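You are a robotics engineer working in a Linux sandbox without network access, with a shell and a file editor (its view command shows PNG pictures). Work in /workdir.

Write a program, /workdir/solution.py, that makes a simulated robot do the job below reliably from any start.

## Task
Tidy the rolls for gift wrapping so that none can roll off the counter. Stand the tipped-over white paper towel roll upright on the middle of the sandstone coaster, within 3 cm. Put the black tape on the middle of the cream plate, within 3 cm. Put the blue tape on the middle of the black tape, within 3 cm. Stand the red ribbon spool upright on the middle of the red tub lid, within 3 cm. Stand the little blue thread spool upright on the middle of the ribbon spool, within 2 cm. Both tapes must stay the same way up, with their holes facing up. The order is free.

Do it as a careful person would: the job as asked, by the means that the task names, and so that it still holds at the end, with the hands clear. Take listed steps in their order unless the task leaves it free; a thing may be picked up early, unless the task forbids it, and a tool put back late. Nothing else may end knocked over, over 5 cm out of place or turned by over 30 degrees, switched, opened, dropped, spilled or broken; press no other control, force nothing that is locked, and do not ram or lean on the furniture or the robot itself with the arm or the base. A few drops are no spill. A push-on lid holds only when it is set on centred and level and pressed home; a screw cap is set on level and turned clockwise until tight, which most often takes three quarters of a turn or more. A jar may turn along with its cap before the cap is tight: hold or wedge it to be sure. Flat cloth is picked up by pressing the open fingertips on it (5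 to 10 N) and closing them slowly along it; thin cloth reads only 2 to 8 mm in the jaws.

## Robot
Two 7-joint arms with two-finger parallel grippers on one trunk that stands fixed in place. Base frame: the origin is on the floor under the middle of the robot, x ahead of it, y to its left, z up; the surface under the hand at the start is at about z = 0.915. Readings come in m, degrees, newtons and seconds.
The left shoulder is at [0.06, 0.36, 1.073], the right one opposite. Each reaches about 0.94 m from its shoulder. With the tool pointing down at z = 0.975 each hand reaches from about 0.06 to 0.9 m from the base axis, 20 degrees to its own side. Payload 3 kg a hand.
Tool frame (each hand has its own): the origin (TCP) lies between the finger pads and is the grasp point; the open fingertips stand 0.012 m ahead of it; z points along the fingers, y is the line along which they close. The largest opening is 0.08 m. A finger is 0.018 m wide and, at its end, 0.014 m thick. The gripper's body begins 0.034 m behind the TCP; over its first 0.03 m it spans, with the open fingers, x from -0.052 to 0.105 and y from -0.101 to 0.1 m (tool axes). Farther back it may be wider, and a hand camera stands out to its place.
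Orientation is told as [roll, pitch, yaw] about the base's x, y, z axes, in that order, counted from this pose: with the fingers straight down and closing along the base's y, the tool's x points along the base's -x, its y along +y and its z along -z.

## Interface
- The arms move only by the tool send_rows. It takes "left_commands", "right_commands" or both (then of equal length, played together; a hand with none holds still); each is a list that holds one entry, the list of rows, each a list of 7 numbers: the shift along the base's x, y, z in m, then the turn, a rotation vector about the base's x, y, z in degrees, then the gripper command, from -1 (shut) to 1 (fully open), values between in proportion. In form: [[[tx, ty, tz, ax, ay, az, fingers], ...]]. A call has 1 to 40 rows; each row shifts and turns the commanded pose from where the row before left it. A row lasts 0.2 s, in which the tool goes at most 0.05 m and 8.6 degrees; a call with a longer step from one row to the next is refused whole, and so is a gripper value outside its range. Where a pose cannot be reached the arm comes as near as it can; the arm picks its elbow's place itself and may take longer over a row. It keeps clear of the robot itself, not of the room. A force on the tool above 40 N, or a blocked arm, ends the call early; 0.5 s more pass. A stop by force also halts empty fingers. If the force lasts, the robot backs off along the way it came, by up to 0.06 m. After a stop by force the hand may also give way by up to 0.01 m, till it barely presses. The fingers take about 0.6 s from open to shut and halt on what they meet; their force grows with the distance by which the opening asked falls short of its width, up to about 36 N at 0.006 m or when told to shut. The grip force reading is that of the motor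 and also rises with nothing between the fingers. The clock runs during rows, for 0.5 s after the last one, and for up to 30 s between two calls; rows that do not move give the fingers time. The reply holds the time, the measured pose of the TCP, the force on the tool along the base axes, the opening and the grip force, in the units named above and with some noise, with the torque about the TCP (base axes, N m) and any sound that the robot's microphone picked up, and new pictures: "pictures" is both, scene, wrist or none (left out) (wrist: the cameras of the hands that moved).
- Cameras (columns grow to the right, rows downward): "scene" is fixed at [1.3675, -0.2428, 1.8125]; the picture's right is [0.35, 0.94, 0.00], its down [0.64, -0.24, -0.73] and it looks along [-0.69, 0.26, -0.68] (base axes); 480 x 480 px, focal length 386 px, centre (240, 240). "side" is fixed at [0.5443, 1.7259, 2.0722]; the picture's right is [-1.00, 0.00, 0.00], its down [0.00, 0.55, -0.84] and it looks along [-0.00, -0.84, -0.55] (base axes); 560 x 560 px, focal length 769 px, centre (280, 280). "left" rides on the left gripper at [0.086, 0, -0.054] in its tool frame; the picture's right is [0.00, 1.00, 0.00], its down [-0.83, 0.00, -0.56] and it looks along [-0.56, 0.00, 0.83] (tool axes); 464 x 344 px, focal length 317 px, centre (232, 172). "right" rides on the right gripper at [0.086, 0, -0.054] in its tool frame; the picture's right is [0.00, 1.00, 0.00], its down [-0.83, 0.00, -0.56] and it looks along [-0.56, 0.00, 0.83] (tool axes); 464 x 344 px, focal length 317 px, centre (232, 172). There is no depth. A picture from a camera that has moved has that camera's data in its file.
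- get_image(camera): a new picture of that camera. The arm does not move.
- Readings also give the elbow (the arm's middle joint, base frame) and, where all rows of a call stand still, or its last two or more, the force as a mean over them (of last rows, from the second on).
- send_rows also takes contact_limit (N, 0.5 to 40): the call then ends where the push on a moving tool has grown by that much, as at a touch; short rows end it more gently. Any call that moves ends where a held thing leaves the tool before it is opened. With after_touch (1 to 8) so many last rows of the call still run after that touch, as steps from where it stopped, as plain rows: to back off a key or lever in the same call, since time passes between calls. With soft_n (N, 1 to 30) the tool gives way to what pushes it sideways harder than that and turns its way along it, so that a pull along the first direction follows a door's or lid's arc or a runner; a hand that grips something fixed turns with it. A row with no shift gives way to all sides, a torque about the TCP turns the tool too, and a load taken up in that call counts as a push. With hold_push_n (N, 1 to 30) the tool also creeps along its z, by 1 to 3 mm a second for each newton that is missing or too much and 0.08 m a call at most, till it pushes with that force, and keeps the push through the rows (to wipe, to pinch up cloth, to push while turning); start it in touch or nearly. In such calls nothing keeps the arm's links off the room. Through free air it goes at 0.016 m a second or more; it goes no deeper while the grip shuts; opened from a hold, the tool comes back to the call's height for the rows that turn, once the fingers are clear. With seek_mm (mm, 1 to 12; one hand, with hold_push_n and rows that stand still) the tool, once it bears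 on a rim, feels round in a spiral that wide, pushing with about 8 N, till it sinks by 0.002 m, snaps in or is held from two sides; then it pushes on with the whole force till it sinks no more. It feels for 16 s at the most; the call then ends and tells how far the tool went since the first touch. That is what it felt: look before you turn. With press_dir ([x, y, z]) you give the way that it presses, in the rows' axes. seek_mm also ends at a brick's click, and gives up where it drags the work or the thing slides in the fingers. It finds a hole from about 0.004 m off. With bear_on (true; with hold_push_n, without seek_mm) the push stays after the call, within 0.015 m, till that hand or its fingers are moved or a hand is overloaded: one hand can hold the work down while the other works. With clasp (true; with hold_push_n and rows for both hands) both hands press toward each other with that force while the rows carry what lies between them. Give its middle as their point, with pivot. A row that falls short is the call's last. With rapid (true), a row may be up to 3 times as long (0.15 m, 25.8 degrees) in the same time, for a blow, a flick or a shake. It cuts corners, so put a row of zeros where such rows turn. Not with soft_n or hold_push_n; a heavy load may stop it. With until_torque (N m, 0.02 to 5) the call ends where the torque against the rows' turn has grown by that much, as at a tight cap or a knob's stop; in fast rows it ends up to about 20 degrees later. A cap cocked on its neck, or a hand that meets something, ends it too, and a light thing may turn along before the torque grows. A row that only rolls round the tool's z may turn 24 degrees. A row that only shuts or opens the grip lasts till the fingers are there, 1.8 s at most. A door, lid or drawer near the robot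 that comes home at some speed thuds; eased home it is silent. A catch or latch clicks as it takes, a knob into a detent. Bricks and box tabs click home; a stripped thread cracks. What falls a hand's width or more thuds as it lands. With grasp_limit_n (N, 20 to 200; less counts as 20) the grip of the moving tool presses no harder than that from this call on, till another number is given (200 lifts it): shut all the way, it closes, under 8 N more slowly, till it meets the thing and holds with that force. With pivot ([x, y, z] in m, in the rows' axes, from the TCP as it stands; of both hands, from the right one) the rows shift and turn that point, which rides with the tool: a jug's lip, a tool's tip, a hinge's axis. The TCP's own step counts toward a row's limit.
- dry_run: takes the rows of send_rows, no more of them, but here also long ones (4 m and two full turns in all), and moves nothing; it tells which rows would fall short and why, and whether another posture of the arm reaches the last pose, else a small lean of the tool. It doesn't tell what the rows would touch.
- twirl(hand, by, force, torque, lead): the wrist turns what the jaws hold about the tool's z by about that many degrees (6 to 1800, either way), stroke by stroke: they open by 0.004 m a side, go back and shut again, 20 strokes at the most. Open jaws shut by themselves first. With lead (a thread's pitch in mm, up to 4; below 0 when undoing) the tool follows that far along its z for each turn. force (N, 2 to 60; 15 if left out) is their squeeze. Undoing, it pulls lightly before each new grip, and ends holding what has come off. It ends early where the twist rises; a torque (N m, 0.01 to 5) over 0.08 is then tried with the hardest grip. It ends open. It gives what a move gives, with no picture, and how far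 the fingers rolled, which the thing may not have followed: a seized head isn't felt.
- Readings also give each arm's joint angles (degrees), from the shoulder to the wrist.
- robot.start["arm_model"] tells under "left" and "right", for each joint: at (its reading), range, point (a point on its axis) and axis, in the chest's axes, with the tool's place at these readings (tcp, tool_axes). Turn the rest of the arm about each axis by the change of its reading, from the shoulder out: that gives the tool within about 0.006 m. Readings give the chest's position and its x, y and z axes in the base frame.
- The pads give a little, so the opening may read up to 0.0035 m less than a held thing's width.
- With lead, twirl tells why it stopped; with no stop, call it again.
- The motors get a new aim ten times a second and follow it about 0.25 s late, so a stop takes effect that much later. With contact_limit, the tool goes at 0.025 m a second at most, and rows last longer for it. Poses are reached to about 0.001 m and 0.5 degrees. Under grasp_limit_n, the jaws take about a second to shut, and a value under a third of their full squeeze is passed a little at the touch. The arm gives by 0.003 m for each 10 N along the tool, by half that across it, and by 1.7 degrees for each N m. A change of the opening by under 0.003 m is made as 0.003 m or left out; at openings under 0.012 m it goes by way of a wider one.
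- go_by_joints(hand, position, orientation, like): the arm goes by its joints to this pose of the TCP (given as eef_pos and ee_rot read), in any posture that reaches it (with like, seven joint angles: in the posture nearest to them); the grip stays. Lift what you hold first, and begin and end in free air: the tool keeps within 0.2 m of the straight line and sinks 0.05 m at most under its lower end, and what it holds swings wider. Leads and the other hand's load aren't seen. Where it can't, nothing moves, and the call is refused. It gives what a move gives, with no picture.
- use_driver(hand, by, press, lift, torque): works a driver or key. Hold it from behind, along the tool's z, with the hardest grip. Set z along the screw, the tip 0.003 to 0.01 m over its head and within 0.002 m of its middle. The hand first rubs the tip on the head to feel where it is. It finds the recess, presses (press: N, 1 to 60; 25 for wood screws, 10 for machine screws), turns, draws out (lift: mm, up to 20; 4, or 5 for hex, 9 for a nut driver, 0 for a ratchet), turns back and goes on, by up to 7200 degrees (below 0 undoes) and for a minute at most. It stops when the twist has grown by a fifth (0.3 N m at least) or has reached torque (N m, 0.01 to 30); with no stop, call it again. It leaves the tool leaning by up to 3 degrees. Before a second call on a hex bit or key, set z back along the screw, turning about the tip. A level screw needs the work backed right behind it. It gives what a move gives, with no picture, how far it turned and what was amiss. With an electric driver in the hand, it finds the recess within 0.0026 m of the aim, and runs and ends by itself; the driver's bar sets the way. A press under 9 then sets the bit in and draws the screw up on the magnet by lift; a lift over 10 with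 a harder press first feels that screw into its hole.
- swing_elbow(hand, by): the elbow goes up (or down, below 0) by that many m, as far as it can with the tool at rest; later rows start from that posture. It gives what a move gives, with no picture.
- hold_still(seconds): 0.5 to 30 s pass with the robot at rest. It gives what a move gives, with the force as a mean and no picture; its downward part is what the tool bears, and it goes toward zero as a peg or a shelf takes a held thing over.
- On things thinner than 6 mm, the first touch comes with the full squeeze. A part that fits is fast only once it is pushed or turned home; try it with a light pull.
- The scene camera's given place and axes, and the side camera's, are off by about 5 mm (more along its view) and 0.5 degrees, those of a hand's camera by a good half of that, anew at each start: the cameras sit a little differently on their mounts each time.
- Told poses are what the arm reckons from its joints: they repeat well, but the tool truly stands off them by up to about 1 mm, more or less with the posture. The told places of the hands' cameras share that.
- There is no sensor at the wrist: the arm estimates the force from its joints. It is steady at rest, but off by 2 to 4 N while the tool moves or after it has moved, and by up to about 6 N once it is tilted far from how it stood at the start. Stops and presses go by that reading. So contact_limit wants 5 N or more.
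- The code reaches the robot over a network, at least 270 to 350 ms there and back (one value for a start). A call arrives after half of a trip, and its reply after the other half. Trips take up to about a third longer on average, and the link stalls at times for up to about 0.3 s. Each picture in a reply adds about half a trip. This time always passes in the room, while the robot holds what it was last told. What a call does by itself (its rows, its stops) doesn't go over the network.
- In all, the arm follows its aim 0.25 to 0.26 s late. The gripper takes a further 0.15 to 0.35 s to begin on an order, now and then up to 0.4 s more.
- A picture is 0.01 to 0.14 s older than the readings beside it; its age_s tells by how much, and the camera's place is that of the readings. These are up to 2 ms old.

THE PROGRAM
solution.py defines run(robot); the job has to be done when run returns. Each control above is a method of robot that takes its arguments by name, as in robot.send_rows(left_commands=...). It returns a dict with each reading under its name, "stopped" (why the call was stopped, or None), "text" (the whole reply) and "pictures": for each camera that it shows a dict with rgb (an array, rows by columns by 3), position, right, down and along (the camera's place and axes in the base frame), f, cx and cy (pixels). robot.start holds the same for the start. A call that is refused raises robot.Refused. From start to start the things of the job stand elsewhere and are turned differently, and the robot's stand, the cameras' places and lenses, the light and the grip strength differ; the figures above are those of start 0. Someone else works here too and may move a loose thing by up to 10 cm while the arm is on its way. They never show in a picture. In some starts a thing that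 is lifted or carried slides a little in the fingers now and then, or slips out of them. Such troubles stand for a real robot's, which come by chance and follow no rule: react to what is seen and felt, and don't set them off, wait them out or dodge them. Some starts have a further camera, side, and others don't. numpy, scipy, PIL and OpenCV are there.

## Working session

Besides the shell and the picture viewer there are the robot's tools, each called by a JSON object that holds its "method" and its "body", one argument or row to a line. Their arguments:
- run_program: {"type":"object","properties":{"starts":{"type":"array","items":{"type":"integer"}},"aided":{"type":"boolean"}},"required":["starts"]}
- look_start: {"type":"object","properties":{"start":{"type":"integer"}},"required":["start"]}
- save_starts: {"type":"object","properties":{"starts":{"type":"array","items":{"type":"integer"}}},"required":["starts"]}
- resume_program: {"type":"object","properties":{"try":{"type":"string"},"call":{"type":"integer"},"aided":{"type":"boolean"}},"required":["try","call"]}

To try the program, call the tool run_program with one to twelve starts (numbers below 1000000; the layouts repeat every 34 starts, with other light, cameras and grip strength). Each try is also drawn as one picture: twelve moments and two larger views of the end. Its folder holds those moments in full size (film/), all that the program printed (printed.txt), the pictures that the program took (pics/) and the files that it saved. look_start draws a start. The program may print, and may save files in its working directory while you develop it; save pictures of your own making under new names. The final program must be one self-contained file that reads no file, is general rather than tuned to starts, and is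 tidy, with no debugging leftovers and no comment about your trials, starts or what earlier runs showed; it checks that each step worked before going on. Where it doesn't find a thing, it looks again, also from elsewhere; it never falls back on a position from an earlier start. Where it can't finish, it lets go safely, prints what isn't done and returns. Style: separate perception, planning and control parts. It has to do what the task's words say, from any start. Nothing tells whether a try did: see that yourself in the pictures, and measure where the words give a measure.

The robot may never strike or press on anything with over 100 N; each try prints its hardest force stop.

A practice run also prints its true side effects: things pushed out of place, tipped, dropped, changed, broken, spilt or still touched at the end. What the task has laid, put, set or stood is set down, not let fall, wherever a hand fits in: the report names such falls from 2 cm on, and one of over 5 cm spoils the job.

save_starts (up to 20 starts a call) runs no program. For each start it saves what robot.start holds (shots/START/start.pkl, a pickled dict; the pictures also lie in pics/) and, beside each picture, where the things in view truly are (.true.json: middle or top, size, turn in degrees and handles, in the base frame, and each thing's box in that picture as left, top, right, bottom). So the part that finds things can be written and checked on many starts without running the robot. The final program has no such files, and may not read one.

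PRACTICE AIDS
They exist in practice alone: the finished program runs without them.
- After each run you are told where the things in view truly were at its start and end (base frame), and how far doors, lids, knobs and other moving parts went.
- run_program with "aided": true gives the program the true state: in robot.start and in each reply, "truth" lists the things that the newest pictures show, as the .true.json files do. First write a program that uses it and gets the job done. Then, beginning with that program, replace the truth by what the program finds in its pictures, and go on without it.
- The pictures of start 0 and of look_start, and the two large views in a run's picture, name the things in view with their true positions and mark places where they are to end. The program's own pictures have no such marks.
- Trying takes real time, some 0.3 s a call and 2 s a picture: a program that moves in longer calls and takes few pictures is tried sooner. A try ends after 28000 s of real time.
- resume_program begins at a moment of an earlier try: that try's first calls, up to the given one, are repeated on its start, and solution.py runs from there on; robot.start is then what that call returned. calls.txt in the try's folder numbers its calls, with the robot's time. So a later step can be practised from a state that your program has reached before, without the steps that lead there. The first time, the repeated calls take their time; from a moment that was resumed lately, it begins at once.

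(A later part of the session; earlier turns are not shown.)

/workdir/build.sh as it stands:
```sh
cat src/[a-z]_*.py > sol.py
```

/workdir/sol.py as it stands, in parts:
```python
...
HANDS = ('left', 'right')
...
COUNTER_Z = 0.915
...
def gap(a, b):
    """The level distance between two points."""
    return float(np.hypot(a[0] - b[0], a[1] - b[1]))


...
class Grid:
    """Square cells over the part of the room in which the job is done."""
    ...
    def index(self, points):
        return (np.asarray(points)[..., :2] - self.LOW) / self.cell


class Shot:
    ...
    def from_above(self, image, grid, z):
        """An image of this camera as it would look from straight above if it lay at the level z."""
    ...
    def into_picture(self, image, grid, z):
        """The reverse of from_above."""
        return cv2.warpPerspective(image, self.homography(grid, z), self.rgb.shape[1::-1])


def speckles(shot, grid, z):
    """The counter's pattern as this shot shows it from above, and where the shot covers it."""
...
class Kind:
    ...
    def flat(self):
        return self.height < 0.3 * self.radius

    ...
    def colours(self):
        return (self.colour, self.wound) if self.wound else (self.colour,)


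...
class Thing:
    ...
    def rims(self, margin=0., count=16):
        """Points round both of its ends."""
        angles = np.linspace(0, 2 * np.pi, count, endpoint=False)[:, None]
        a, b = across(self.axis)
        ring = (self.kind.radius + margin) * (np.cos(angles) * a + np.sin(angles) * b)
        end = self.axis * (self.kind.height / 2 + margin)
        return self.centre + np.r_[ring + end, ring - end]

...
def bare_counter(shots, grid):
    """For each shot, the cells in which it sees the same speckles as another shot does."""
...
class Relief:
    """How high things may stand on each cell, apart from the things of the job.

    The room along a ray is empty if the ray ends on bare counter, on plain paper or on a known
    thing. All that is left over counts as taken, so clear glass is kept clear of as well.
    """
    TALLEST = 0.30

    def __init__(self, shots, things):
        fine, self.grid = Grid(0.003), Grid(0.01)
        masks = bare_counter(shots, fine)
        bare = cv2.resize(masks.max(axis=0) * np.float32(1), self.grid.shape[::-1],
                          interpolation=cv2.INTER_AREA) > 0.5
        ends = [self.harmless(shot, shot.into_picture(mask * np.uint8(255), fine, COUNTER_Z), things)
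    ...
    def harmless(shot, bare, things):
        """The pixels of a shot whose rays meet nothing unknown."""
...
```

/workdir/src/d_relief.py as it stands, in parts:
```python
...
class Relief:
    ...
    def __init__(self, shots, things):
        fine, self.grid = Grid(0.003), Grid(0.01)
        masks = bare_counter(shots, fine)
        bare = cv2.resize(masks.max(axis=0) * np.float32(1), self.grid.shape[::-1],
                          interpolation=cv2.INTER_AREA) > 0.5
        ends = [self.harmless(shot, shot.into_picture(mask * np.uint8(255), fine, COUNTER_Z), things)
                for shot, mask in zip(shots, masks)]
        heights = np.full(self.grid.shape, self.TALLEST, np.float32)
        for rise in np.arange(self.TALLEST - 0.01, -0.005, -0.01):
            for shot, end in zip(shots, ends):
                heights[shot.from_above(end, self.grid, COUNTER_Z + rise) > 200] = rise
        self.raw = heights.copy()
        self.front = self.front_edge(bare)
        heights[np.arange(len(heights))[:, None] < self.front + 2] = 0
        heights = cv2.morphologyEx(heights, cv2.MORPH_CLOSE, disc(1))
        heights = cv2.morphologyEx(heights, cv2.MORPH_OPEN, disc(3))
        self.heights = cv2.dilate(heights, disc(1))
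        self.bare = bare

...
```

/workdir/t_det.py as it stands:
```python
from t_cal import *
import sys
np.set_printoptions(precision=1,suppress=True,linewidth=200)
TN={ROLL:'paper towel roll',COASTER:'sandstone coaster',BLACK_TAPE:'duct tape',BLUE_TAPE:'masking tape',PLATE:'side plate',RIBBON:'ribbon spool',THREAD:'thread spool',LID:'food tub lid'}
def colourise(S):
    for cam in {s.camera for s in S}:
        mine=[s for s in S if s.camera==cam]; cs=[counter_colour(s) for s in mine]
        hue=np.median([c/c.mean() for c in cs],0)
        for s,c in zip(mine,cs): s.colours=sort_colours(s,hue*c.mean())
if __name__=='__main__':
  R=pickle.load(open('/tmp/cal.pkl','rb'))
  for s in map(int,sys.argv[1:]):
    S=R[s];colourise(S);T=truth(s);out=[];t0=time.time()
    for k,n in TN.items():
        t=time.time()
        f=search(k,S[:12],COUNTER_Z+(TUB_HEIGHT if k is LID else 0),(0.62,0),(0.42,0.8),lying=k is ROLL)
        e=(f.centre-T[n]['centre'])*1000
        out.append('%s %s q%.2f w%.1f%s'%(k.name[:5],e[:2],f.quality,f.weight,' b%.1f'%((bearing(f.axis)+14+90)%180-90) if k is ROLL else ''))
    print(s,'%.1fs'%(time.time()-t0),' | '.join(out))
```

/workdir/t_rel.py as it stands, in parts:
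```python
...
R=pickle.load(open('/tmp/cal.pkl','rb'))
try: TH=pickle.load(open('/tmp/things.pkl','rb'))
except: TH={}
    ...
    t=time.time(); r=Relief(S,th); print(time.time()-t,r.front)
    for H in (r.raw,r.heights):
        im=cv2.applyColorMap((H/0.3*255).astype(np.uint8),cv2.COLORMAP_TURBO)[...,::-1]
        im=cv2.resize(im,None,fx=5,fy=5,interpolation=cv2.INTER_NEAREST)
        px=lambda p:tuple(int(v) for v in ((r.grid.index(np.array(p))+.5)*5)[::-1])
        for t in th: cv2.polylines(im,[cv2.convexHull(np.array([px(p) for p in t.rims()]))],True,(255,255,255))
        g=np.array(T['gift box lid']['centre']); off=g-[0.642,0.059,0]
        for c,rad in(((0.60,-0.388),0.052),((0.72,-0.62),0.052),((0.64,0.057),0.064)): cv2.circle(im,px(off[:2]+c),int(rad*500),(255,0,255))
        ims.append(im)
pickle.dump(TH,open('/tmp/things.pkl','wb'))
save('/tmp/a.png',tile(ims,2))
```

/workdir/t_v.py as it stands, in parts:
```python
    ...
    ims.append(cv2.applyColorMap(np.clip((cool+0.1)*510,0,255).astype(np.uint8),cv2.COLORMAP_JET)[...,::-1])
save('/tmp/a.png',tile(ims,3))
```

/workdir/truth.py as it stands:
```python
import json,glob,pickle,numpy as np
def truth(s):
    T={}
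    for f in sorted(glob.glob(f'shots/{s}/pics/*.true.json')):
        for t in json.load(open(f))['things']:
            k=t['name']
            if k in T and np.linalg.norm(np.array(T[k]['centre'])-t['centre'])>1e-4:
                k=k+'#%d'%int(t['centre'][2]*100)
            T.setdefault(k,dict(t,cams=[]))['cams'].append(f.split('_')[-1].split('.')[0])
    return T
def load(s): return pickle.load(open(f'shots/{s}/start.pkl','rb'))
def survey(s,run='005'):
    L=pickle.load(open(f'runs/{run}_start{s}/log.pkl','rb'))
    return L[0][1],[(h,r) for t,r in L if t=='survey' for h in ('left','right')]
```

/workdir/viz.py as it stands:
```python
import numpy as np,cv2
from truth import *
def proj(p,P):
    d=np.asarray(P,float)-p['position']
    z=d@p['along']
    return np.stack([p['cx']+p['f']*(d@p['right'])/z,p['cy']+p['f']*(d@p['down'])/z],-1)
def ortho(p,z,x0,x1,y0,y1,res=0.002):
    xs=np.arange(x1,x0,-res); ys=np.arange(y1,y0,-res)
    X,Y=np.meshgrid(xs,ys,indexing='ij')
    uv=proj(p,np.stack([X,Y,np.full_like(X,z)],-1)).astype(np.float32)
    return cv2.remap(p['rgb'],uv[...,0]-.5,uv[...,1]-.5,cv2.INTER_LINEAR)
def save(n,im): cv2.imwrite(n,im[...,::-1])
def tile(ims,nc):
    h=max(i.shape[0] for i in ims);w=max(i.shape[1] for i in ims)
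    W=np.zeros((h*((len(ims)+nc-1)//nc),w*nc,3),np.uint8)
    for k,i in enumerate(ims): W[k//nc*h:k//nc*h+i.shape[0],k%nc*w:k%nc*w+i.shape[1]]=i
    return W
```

View /tmp/a.png

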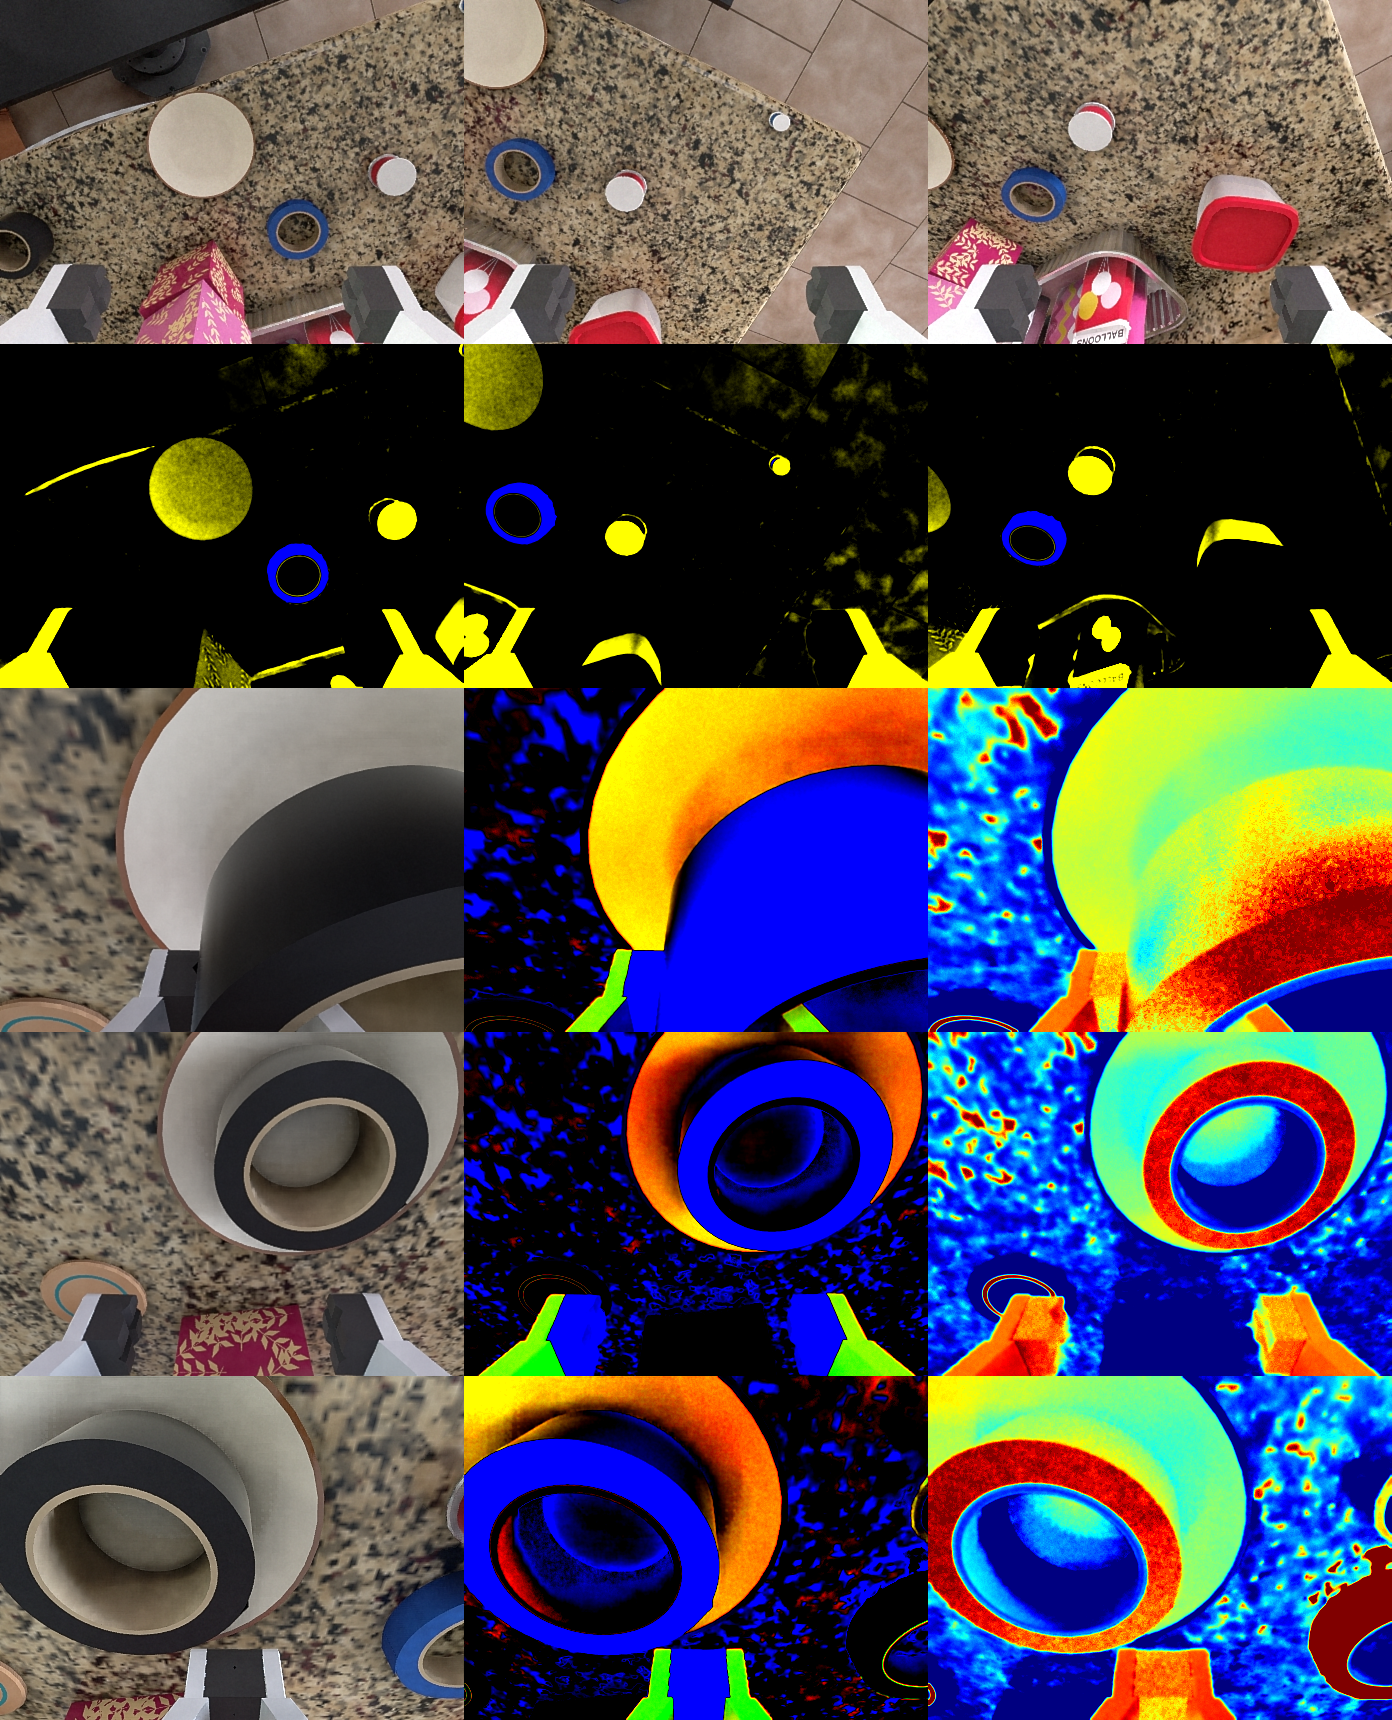

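```bash
cd /workdir && sed -i 's/heights\[np.arange(len(heights))\[:, None\] < self.front + 2\] = 0/heights[:self.front + 2] = 0/' src/d_relief.py && sh build.sh && python t_rel.py 6 7 4
```

```text
6 [0, 2, 0, 1, 1, 1, 1, 3]
0.5099747180938721 16
7 [2, 2, 1, 1, 1, 1, 1, 2]
0.48776698112487793 15
4 [1, 1, 0, 1, 0, 1, 1, 3]
0.5796699523925781 16
```

View /tmp/a.png

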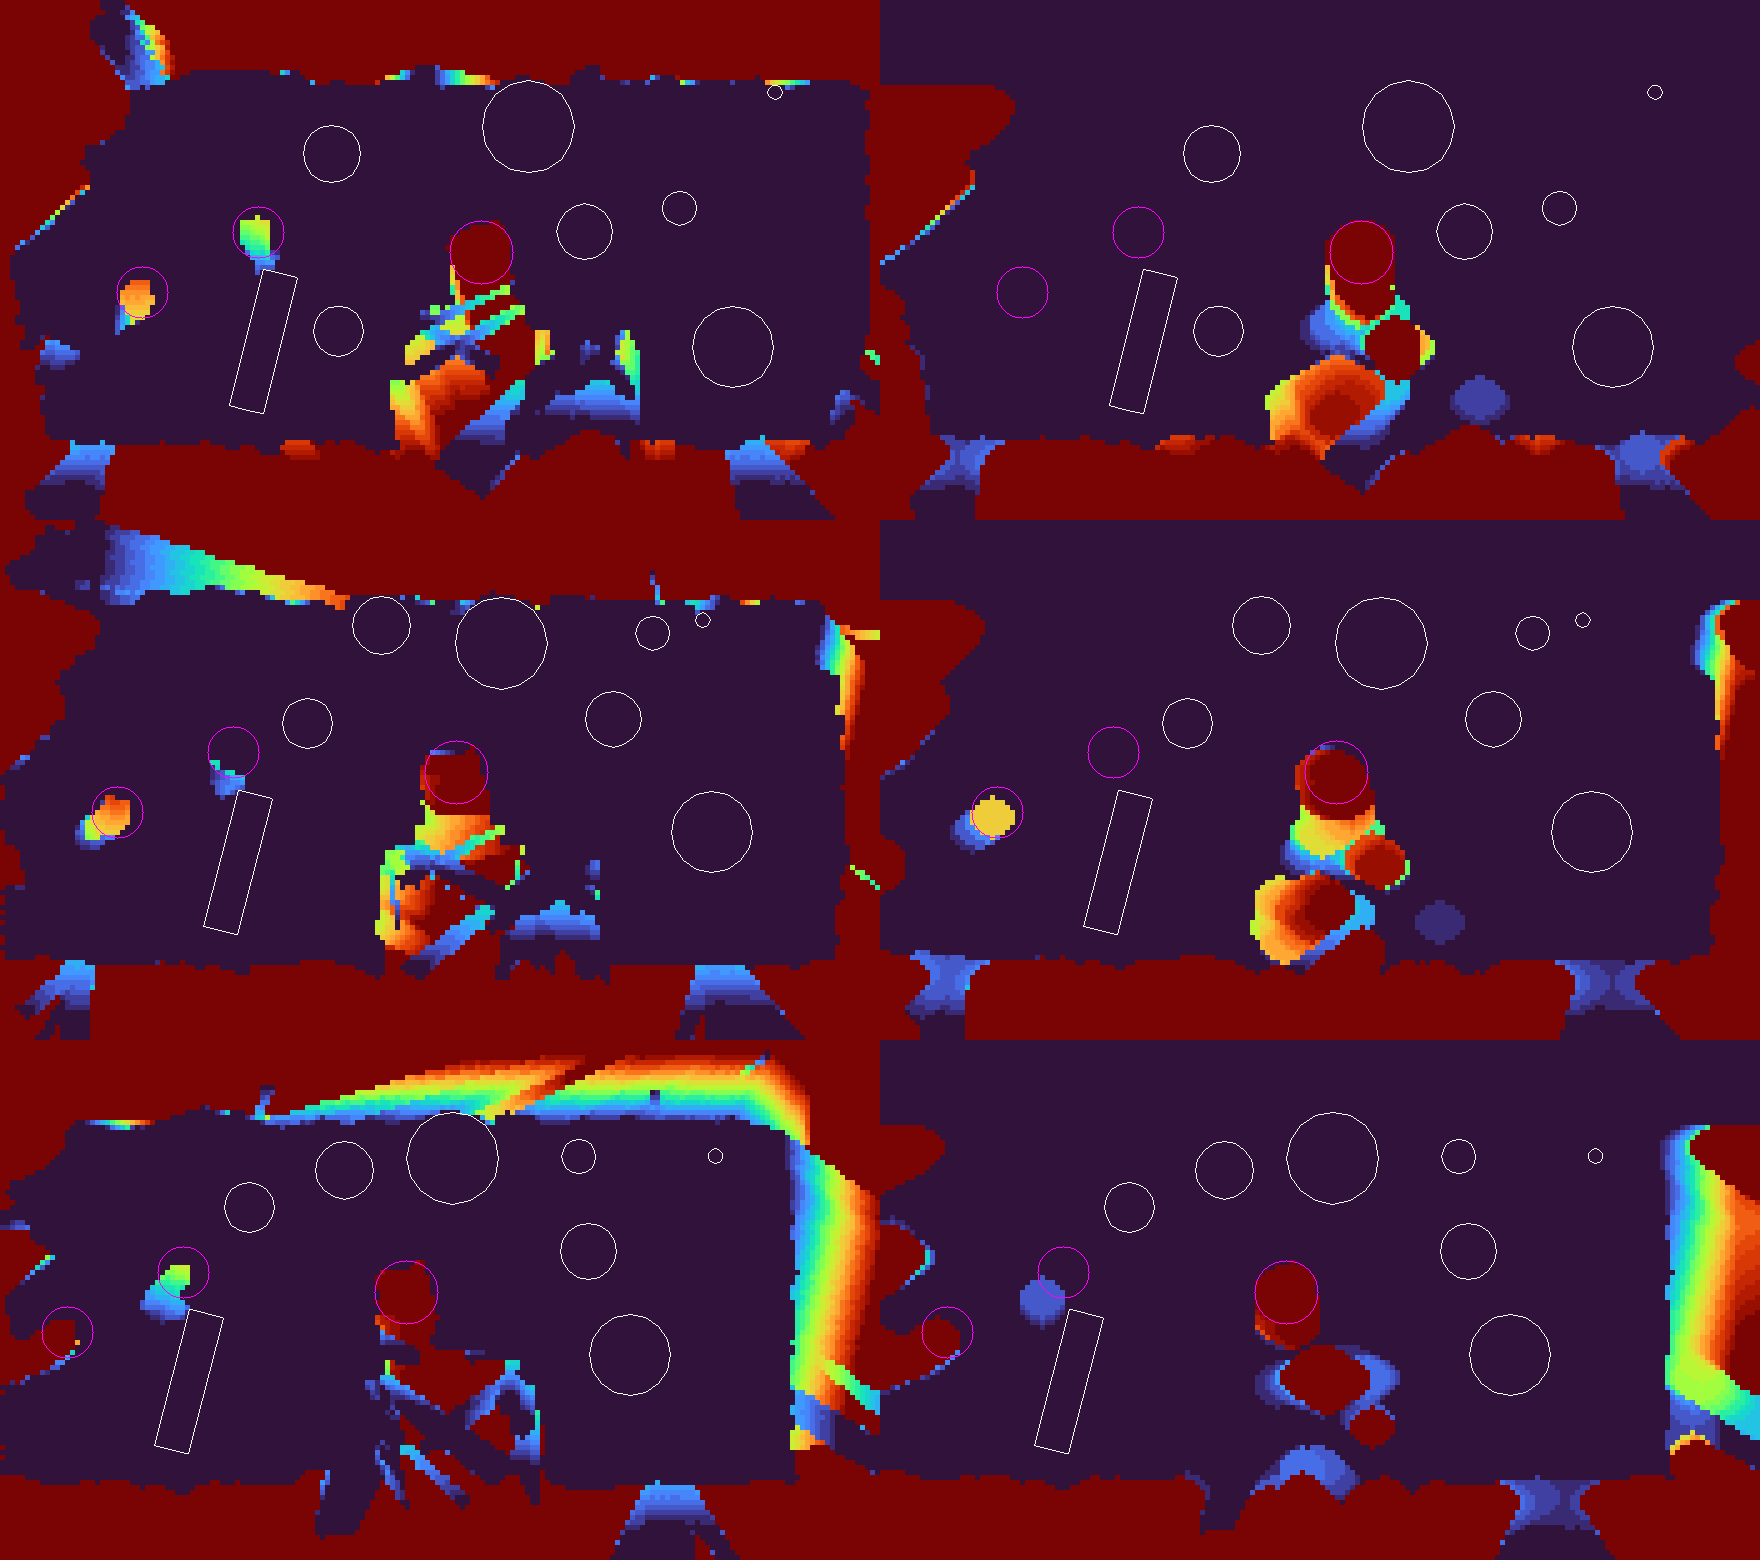

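```bash
cd /workdir && cat > t_rel2.py <<'E'
from t_det import *
from viz import save,tile
R=pickle.load(open('/tmp/cal.pkl','rb'))
TH=pickle.load(open('/tmp/things.pkl','rb'))
s=int(sys.argv[1]);S=R[s];colourise(S);K={k.name:k for k in TN}; th=[replace(t,kind=K[t.kind.name]) for t in TH[s]]
g=Grid(0.003);M=bare_counter(S,g);ims=[]
for k,(sh,m) in enumerate(zip(S,M)):
    b=sh.into_picture(m*np.uint8(255),g,COUNTER_Z); e=Relief.harmless(sh,b,th)
    im=sh.rgb.copy(); w=(b>127); im[w]=im[w]*.6+[0,100,0]; w=(e>127)&~w; im[w]=im[w]*.6+[0,0,100]
    ims.append(im if k<12 else cv2.resize(im,(344,344)))
save('/tmp/a.png',tile(ims,4))
E
python t_rel2.py 7
```

```text
(no output)
```

View /tmp/a.png

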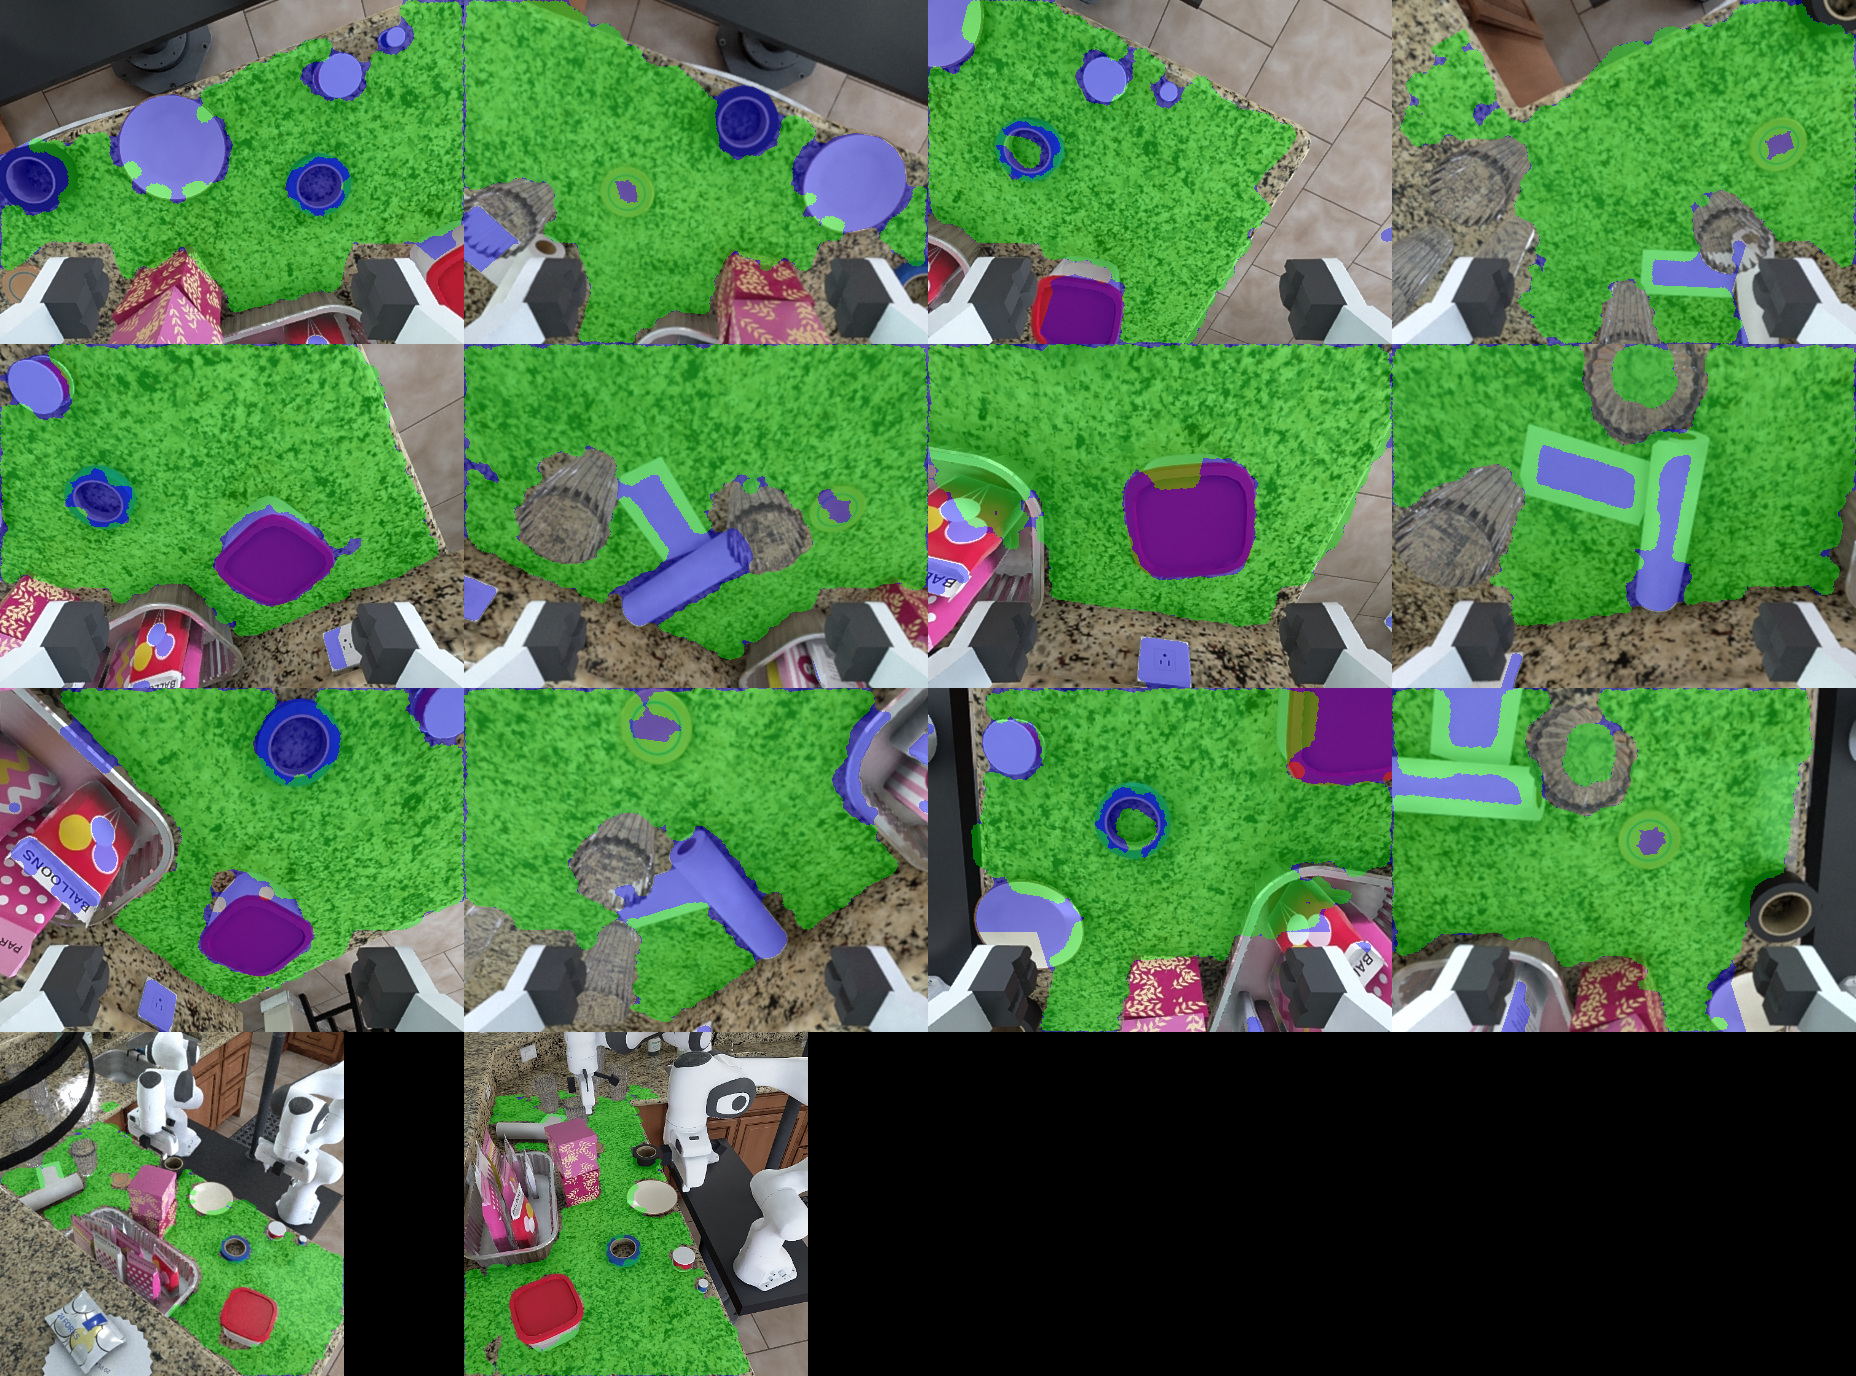

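```bash
cd /workdir && cat > src/d_relief.py <<'E'


# ======================================================================================
# Perception: everything else that stands on the counter
# ======================================================================================

def disc(radius):
    return cv2.getStructuringElement(cv2.MORPH_ELLIPSE, (2 * radius + 1,) * 2)


def bare_counter(shots, grid):
    """For each shot, the cells in which it sees the same speckles as a shot from elsewhere."""
    flats, covers = zip(*(speckles(shot, grid, COUNTER_Z) for shot in shots))
    flats = [np.tanh(flat / (0.7 * flat[cover].std() + 1e-6)) for flat, cover in zip(flats, covers)]

    def around(image):
        return cv2.GaussianBlur(image, (0, 0), 2.5)
    strengths = [np.sqrt(around(flat * flat) + 0.02) for flat in flats]
    agreed = np.zeros((len(shots),) + grid.shape, np.uint8)
    for a, b in itertools.combinations(range(len(shots)), 2):
        if gap(shots[a].origin, shots[b].origin) > 0.11:
            same = (around(flats[a] * flats[b]) > 0.7 * strengths[a] * strengths[b]) & covers[a] & covers[b]
            agreed[[a, b]] |= cv2.morphologyEx(same.astype(np.uint8), cv2.MORPH_OPEN, disc(4))
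    for mask in agreed:
        _, labels, stats, _ = cv2.connectedComponentsWithStats(mask)
        mask[stats[labels, cv2.CC_STAT_AREA] * grid.cell ** 2 < 0.007] = 0
    return agreed


def flat_paper(shots, grid):
    """The cells that look white from nearly everywhere."""
    white = sum(shot.from_above(shot.colours['white'] * shot.usable, grid, COUNTER_Z) > 128 for shot in shots)
    views = sum(shot.from_above(shot.usable * np.uint8(255), grid, COUNTER_Z) > 128 for shot in shots)
    return (white >= 3) & (white >= 0.6 * views)


class Relief:
    """How high things may stand on each cell, apart from the things of the job.

    The room along a ray that ends on bare counter is empty. All that is left over counts as
    taken, so that clear glass is kept clear of as well.
    """
    TALLEST = 0.30

    def __init__(self, shots, things):
        fine, self.grid = Grid(0.003), Grid(0.01)
        masks = bare_counter(shots, fine)
        heights = np.full(self.grid.shape, self.TALLEST, np.float32)
        for shot, mask in zip(shots, masks):
            ends = shot.into_picture(mask * np.uint8(255), fine, COUNTER_Z)
            for rise in np.arange(0, self.TALLEST, 0.01):
                passed = shot.from_above(ends, self.grid, COUNTER_Z + rise) > 200
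                heights[passed] = np.minimum(heights[passed], rise)
        self.raw = heights.copy()
        known = flat_paper([shot for shot in shots if shot.camera in HANDS], self.grid).astype(np.uint8)
        for thing in things:
            corners = np.round(self.grid.index(thing.rims(0.005))[:, ::-1]).astype(np.int32)
            cv2.fillConvexPoly(known, cv2.convexHull(corners), 1)
        self.counter = (heights == 0) | (known > 0)
        self.front = int(np.percentile(self.counter.argmax(axis=0)[self.counter.any(axis=0)], 40))
        heights[cv2.dilate(known, disc(1)) > 0] = 0
        heights[:self.front + 3] = 0
        heights = cv2.morphologyEx(heights, cv2.MORPH_OPEN, disc(2))
        self.heights = cv2.dilate(heights, disc(2))
E
sh build.sh; python t_rel.py 6 7 4
```

```text
6 [0, 2, 0, 1, 1, 1, 1, 3]
0.3395540714263916 16
7 [2, 2, 1, 1, 1, 1, 1, 2]
0.3535425662994385 15
4 [1, 1, 0, 1, 0, 1, 1, 3]
0.35265636444091797 16
```

View /tmp/a.png

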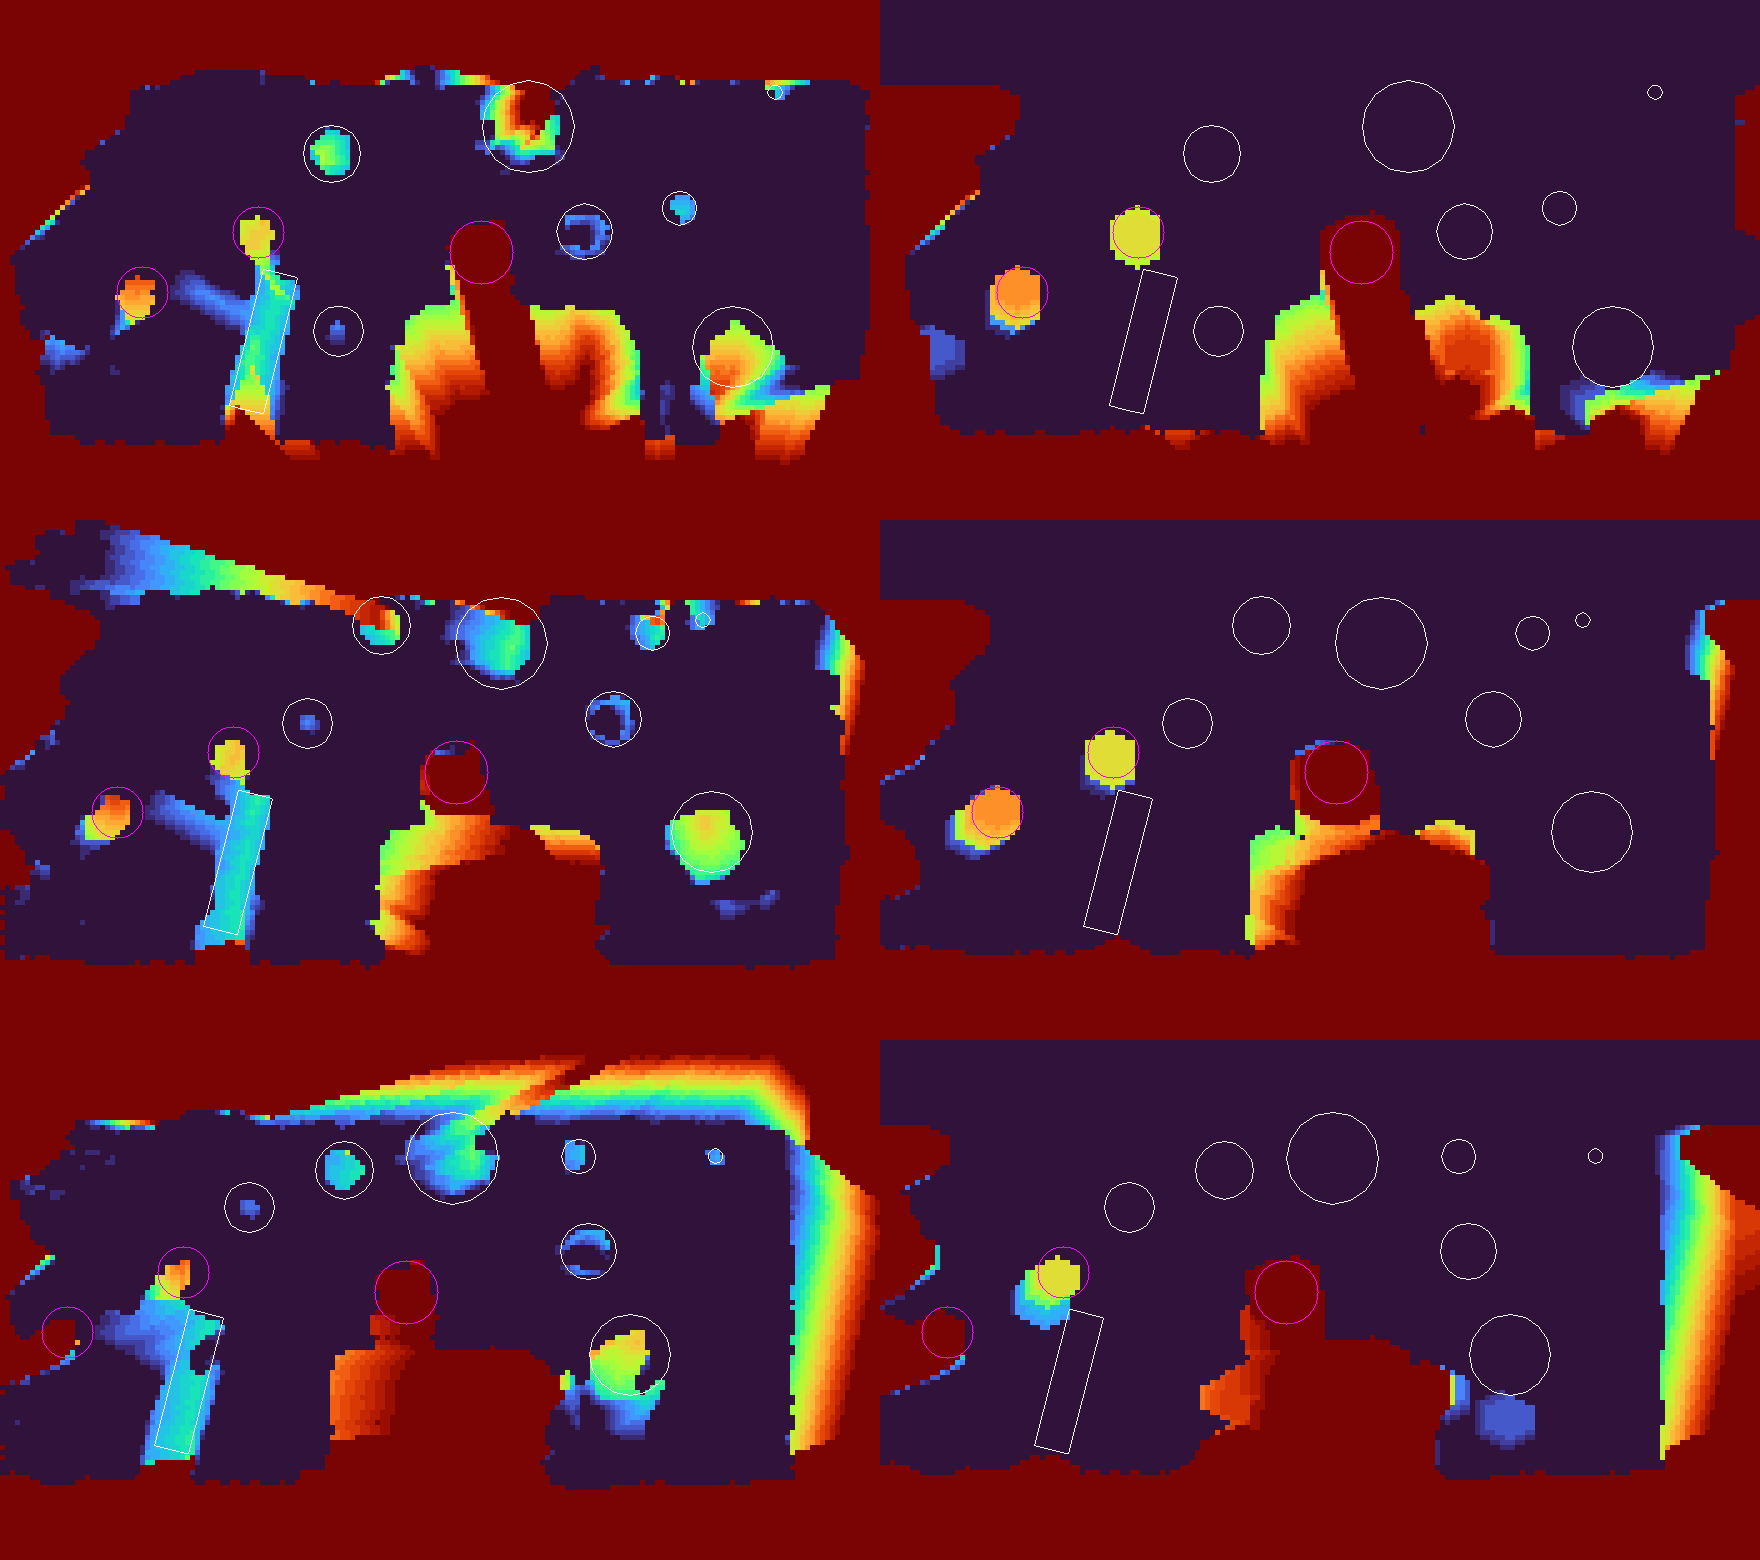

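```bash
cd /workdir && python - <<'E'
s=open('src/d_relief.py').read()
i=s.index("        masks = bare_counter(shots, fine)")
s=s[:i]+'''        rises = np.arange(0, self.TALLEST, 0.01, dtype=np.float32)
        empty = np.zeros((len(rises),) + self.grid.shape, bool)
        for shot, mask in zip(shots, bare_counter(shots, fine)):
            ends = shot.into_picture(cv2.erode(mask, disc(2)) * np.uint8(255), fine, COUNTER_Z)
            empty |= np.array([shot.from_above(ends, self.grid, COUNTER_Z + rise) > 200 for rise in rises])

        known = flat_paper([shot for shot in shots if shot.camera in HANDS], self.grid).astype(np.uint8)
        for thing in things:
            corners = np.round(self.grid.index(thing.rims(0.01))[:, ::-1]).astype(np.int32)
            cv2.fillConvexPoly(known, cv2.convexHull(corners), 1)
        self.counter = empty[0] | (known > 0)
        front = int(np.percentile(self.counter.argmax(axis=0)[self.counter.any(axis=0)], 40))
        unknown = cv2.dilate(known, disc(1)) == 0
        unknown[:front + 3] = False

        # Columns that reach down to the counter, then what overhangs round them.
        columns = np.where(empty.any(axis=0), rises[empty.argmax(axis=0)], rises[-1]) * unknown
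        self.raw = columns
        columns = cv2.morphologyEx(columns, cv2.MORPH_OPEN, disc(2))
        taken = ~empty & (rises[:, None, None] < cv2.dilate(columns, disc(3)))
        heights = (taken * (rises[:, None, None] + 0.01)).max(axis=0)
        # Slanting rays leave a pointed roof over each thing, which is cut down.
        self.heights = np.maximum(cv2.morphologyEx(heights, cv2.MORPH_OPEN, disc(4)), heights - 0.05)
        self.front=front
'''
open('src/d_relief.py','w').write(s)
s=open('t_rel.py').read()
s=s.replace("for H in (r.raw,r.heights):","""g=np.array(T['gift box lid']['centre']); off=g-[0.642,0.059,0]
    i,j=np.round(r.grid.index(off[:2]+(0.60,-0.388))).astype(int); print('  tumbler',r.heights[i-6:i+7,j]*100,r.heights[i,j-6:j+7]*100)
    for H in (r.heights,):""").replace("fx=5,fy=5","fx=3,fy=3").replace("+.5)*5","+.5)*3").replace("rad*500","rad*300").replace("tile(ims,2)","tile(ims,3)").replace("precision=1","precision=0")
open('t_rel.py','w').write(s)
E
sh build.sh; python t_rel.py 1 2 3 4 5 6 7 8 9 10 11 12 | grep tumb
```

```text
  tumbler [ 8. 16. 16. 16. 16. 16. 16. 16. 16. 16. 16. 16. 11.] [ 0. 11. 16. 16. 16. 16. 16. 16. 16. 16. 16. 16. 15.]
  tumbler [11. 16. 16. 16. 16. 16. 16. 16. 16. 16. 16. 16. 15.] [ 0. 15. 16. 16. 16. 16. 16. 16. 16. 16. 16. 16. 14.]
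  tumbler [ 0.  0. 17. 17. 17. 17. 17. 17. 17. 17. 17. 16. 15.] [ 8. 16. 17. 17. 17. 17. 17. 17. 17. 17. 17. 16. 15.]
  tumbler [ 0. 13. 18. 18. 18. 18. 18. 18. 18. 18. 18. 17. 16.] [15. 16. 18. 18. 18. 18. 18. 18. 18. 18. 18. 16.  0.]
  tumbler [ 0. 16. 17. 17. 17. 17. 17. 17. 17. 17. 17. 16. 15.] [15. 17. 17. 17. 17. 17. 17. 17. 17. 17. 17. 16.  0.]
  tumbler [15. 16. 17. 17. 17. 17. 17. 17. 17. 17. 17. 16. 16.] [ 0. 16. 17. 17. 17. 17. 17. 17. 17. 17. 17. 16. 14.]
  tumbler [10. 16. 17. 17. 17. 17. 17. 17. 17. 17. 17. 17. 16.] [ 0. 16. 17. 17. 17. 17. 17. 17. 17. 17. 17. 17. 14.]
  tumbler [ 7. 17. 18. 18. 18. 18. 18. 18. 18. 18. 18. 18. 17.] [ 0. 17. 18. 18. 18. 18. 18. 18. 18. 18. 18. 17.  0.]
  tumbler [10. 16. 16. 16. 16. 16. 16. 16. 16. 16. 16. 16. 15.] [10. 15. 16. 16. 16. 16. 16. 16. 16. 16. 16. 16. 15.]
  tumbler [ 0. 16. 17. 17. 17. 17. 17. 17. 17. 16. 16. 16. 16.] [10. 16. 16. 17. 17. 17. 17. 17. 17. 17. 17. 17.  9.]
  tumbler [10. 16. 17. 17. 17. 17. 17. 17. 17. 17. 17. 16. 16.] [14. 16. 17. 17. 17. 17. 17. 17. 17. 17. 17. 16.  0.]
  tumbler [ 0. 16. 17. 17. 17. 17. 17. 17. 17. 17. 17. 17. 16.] [ 0. 16. 17. 17. 17. 17. 17. 17. 17. 17. 17. 17. 14.]
```

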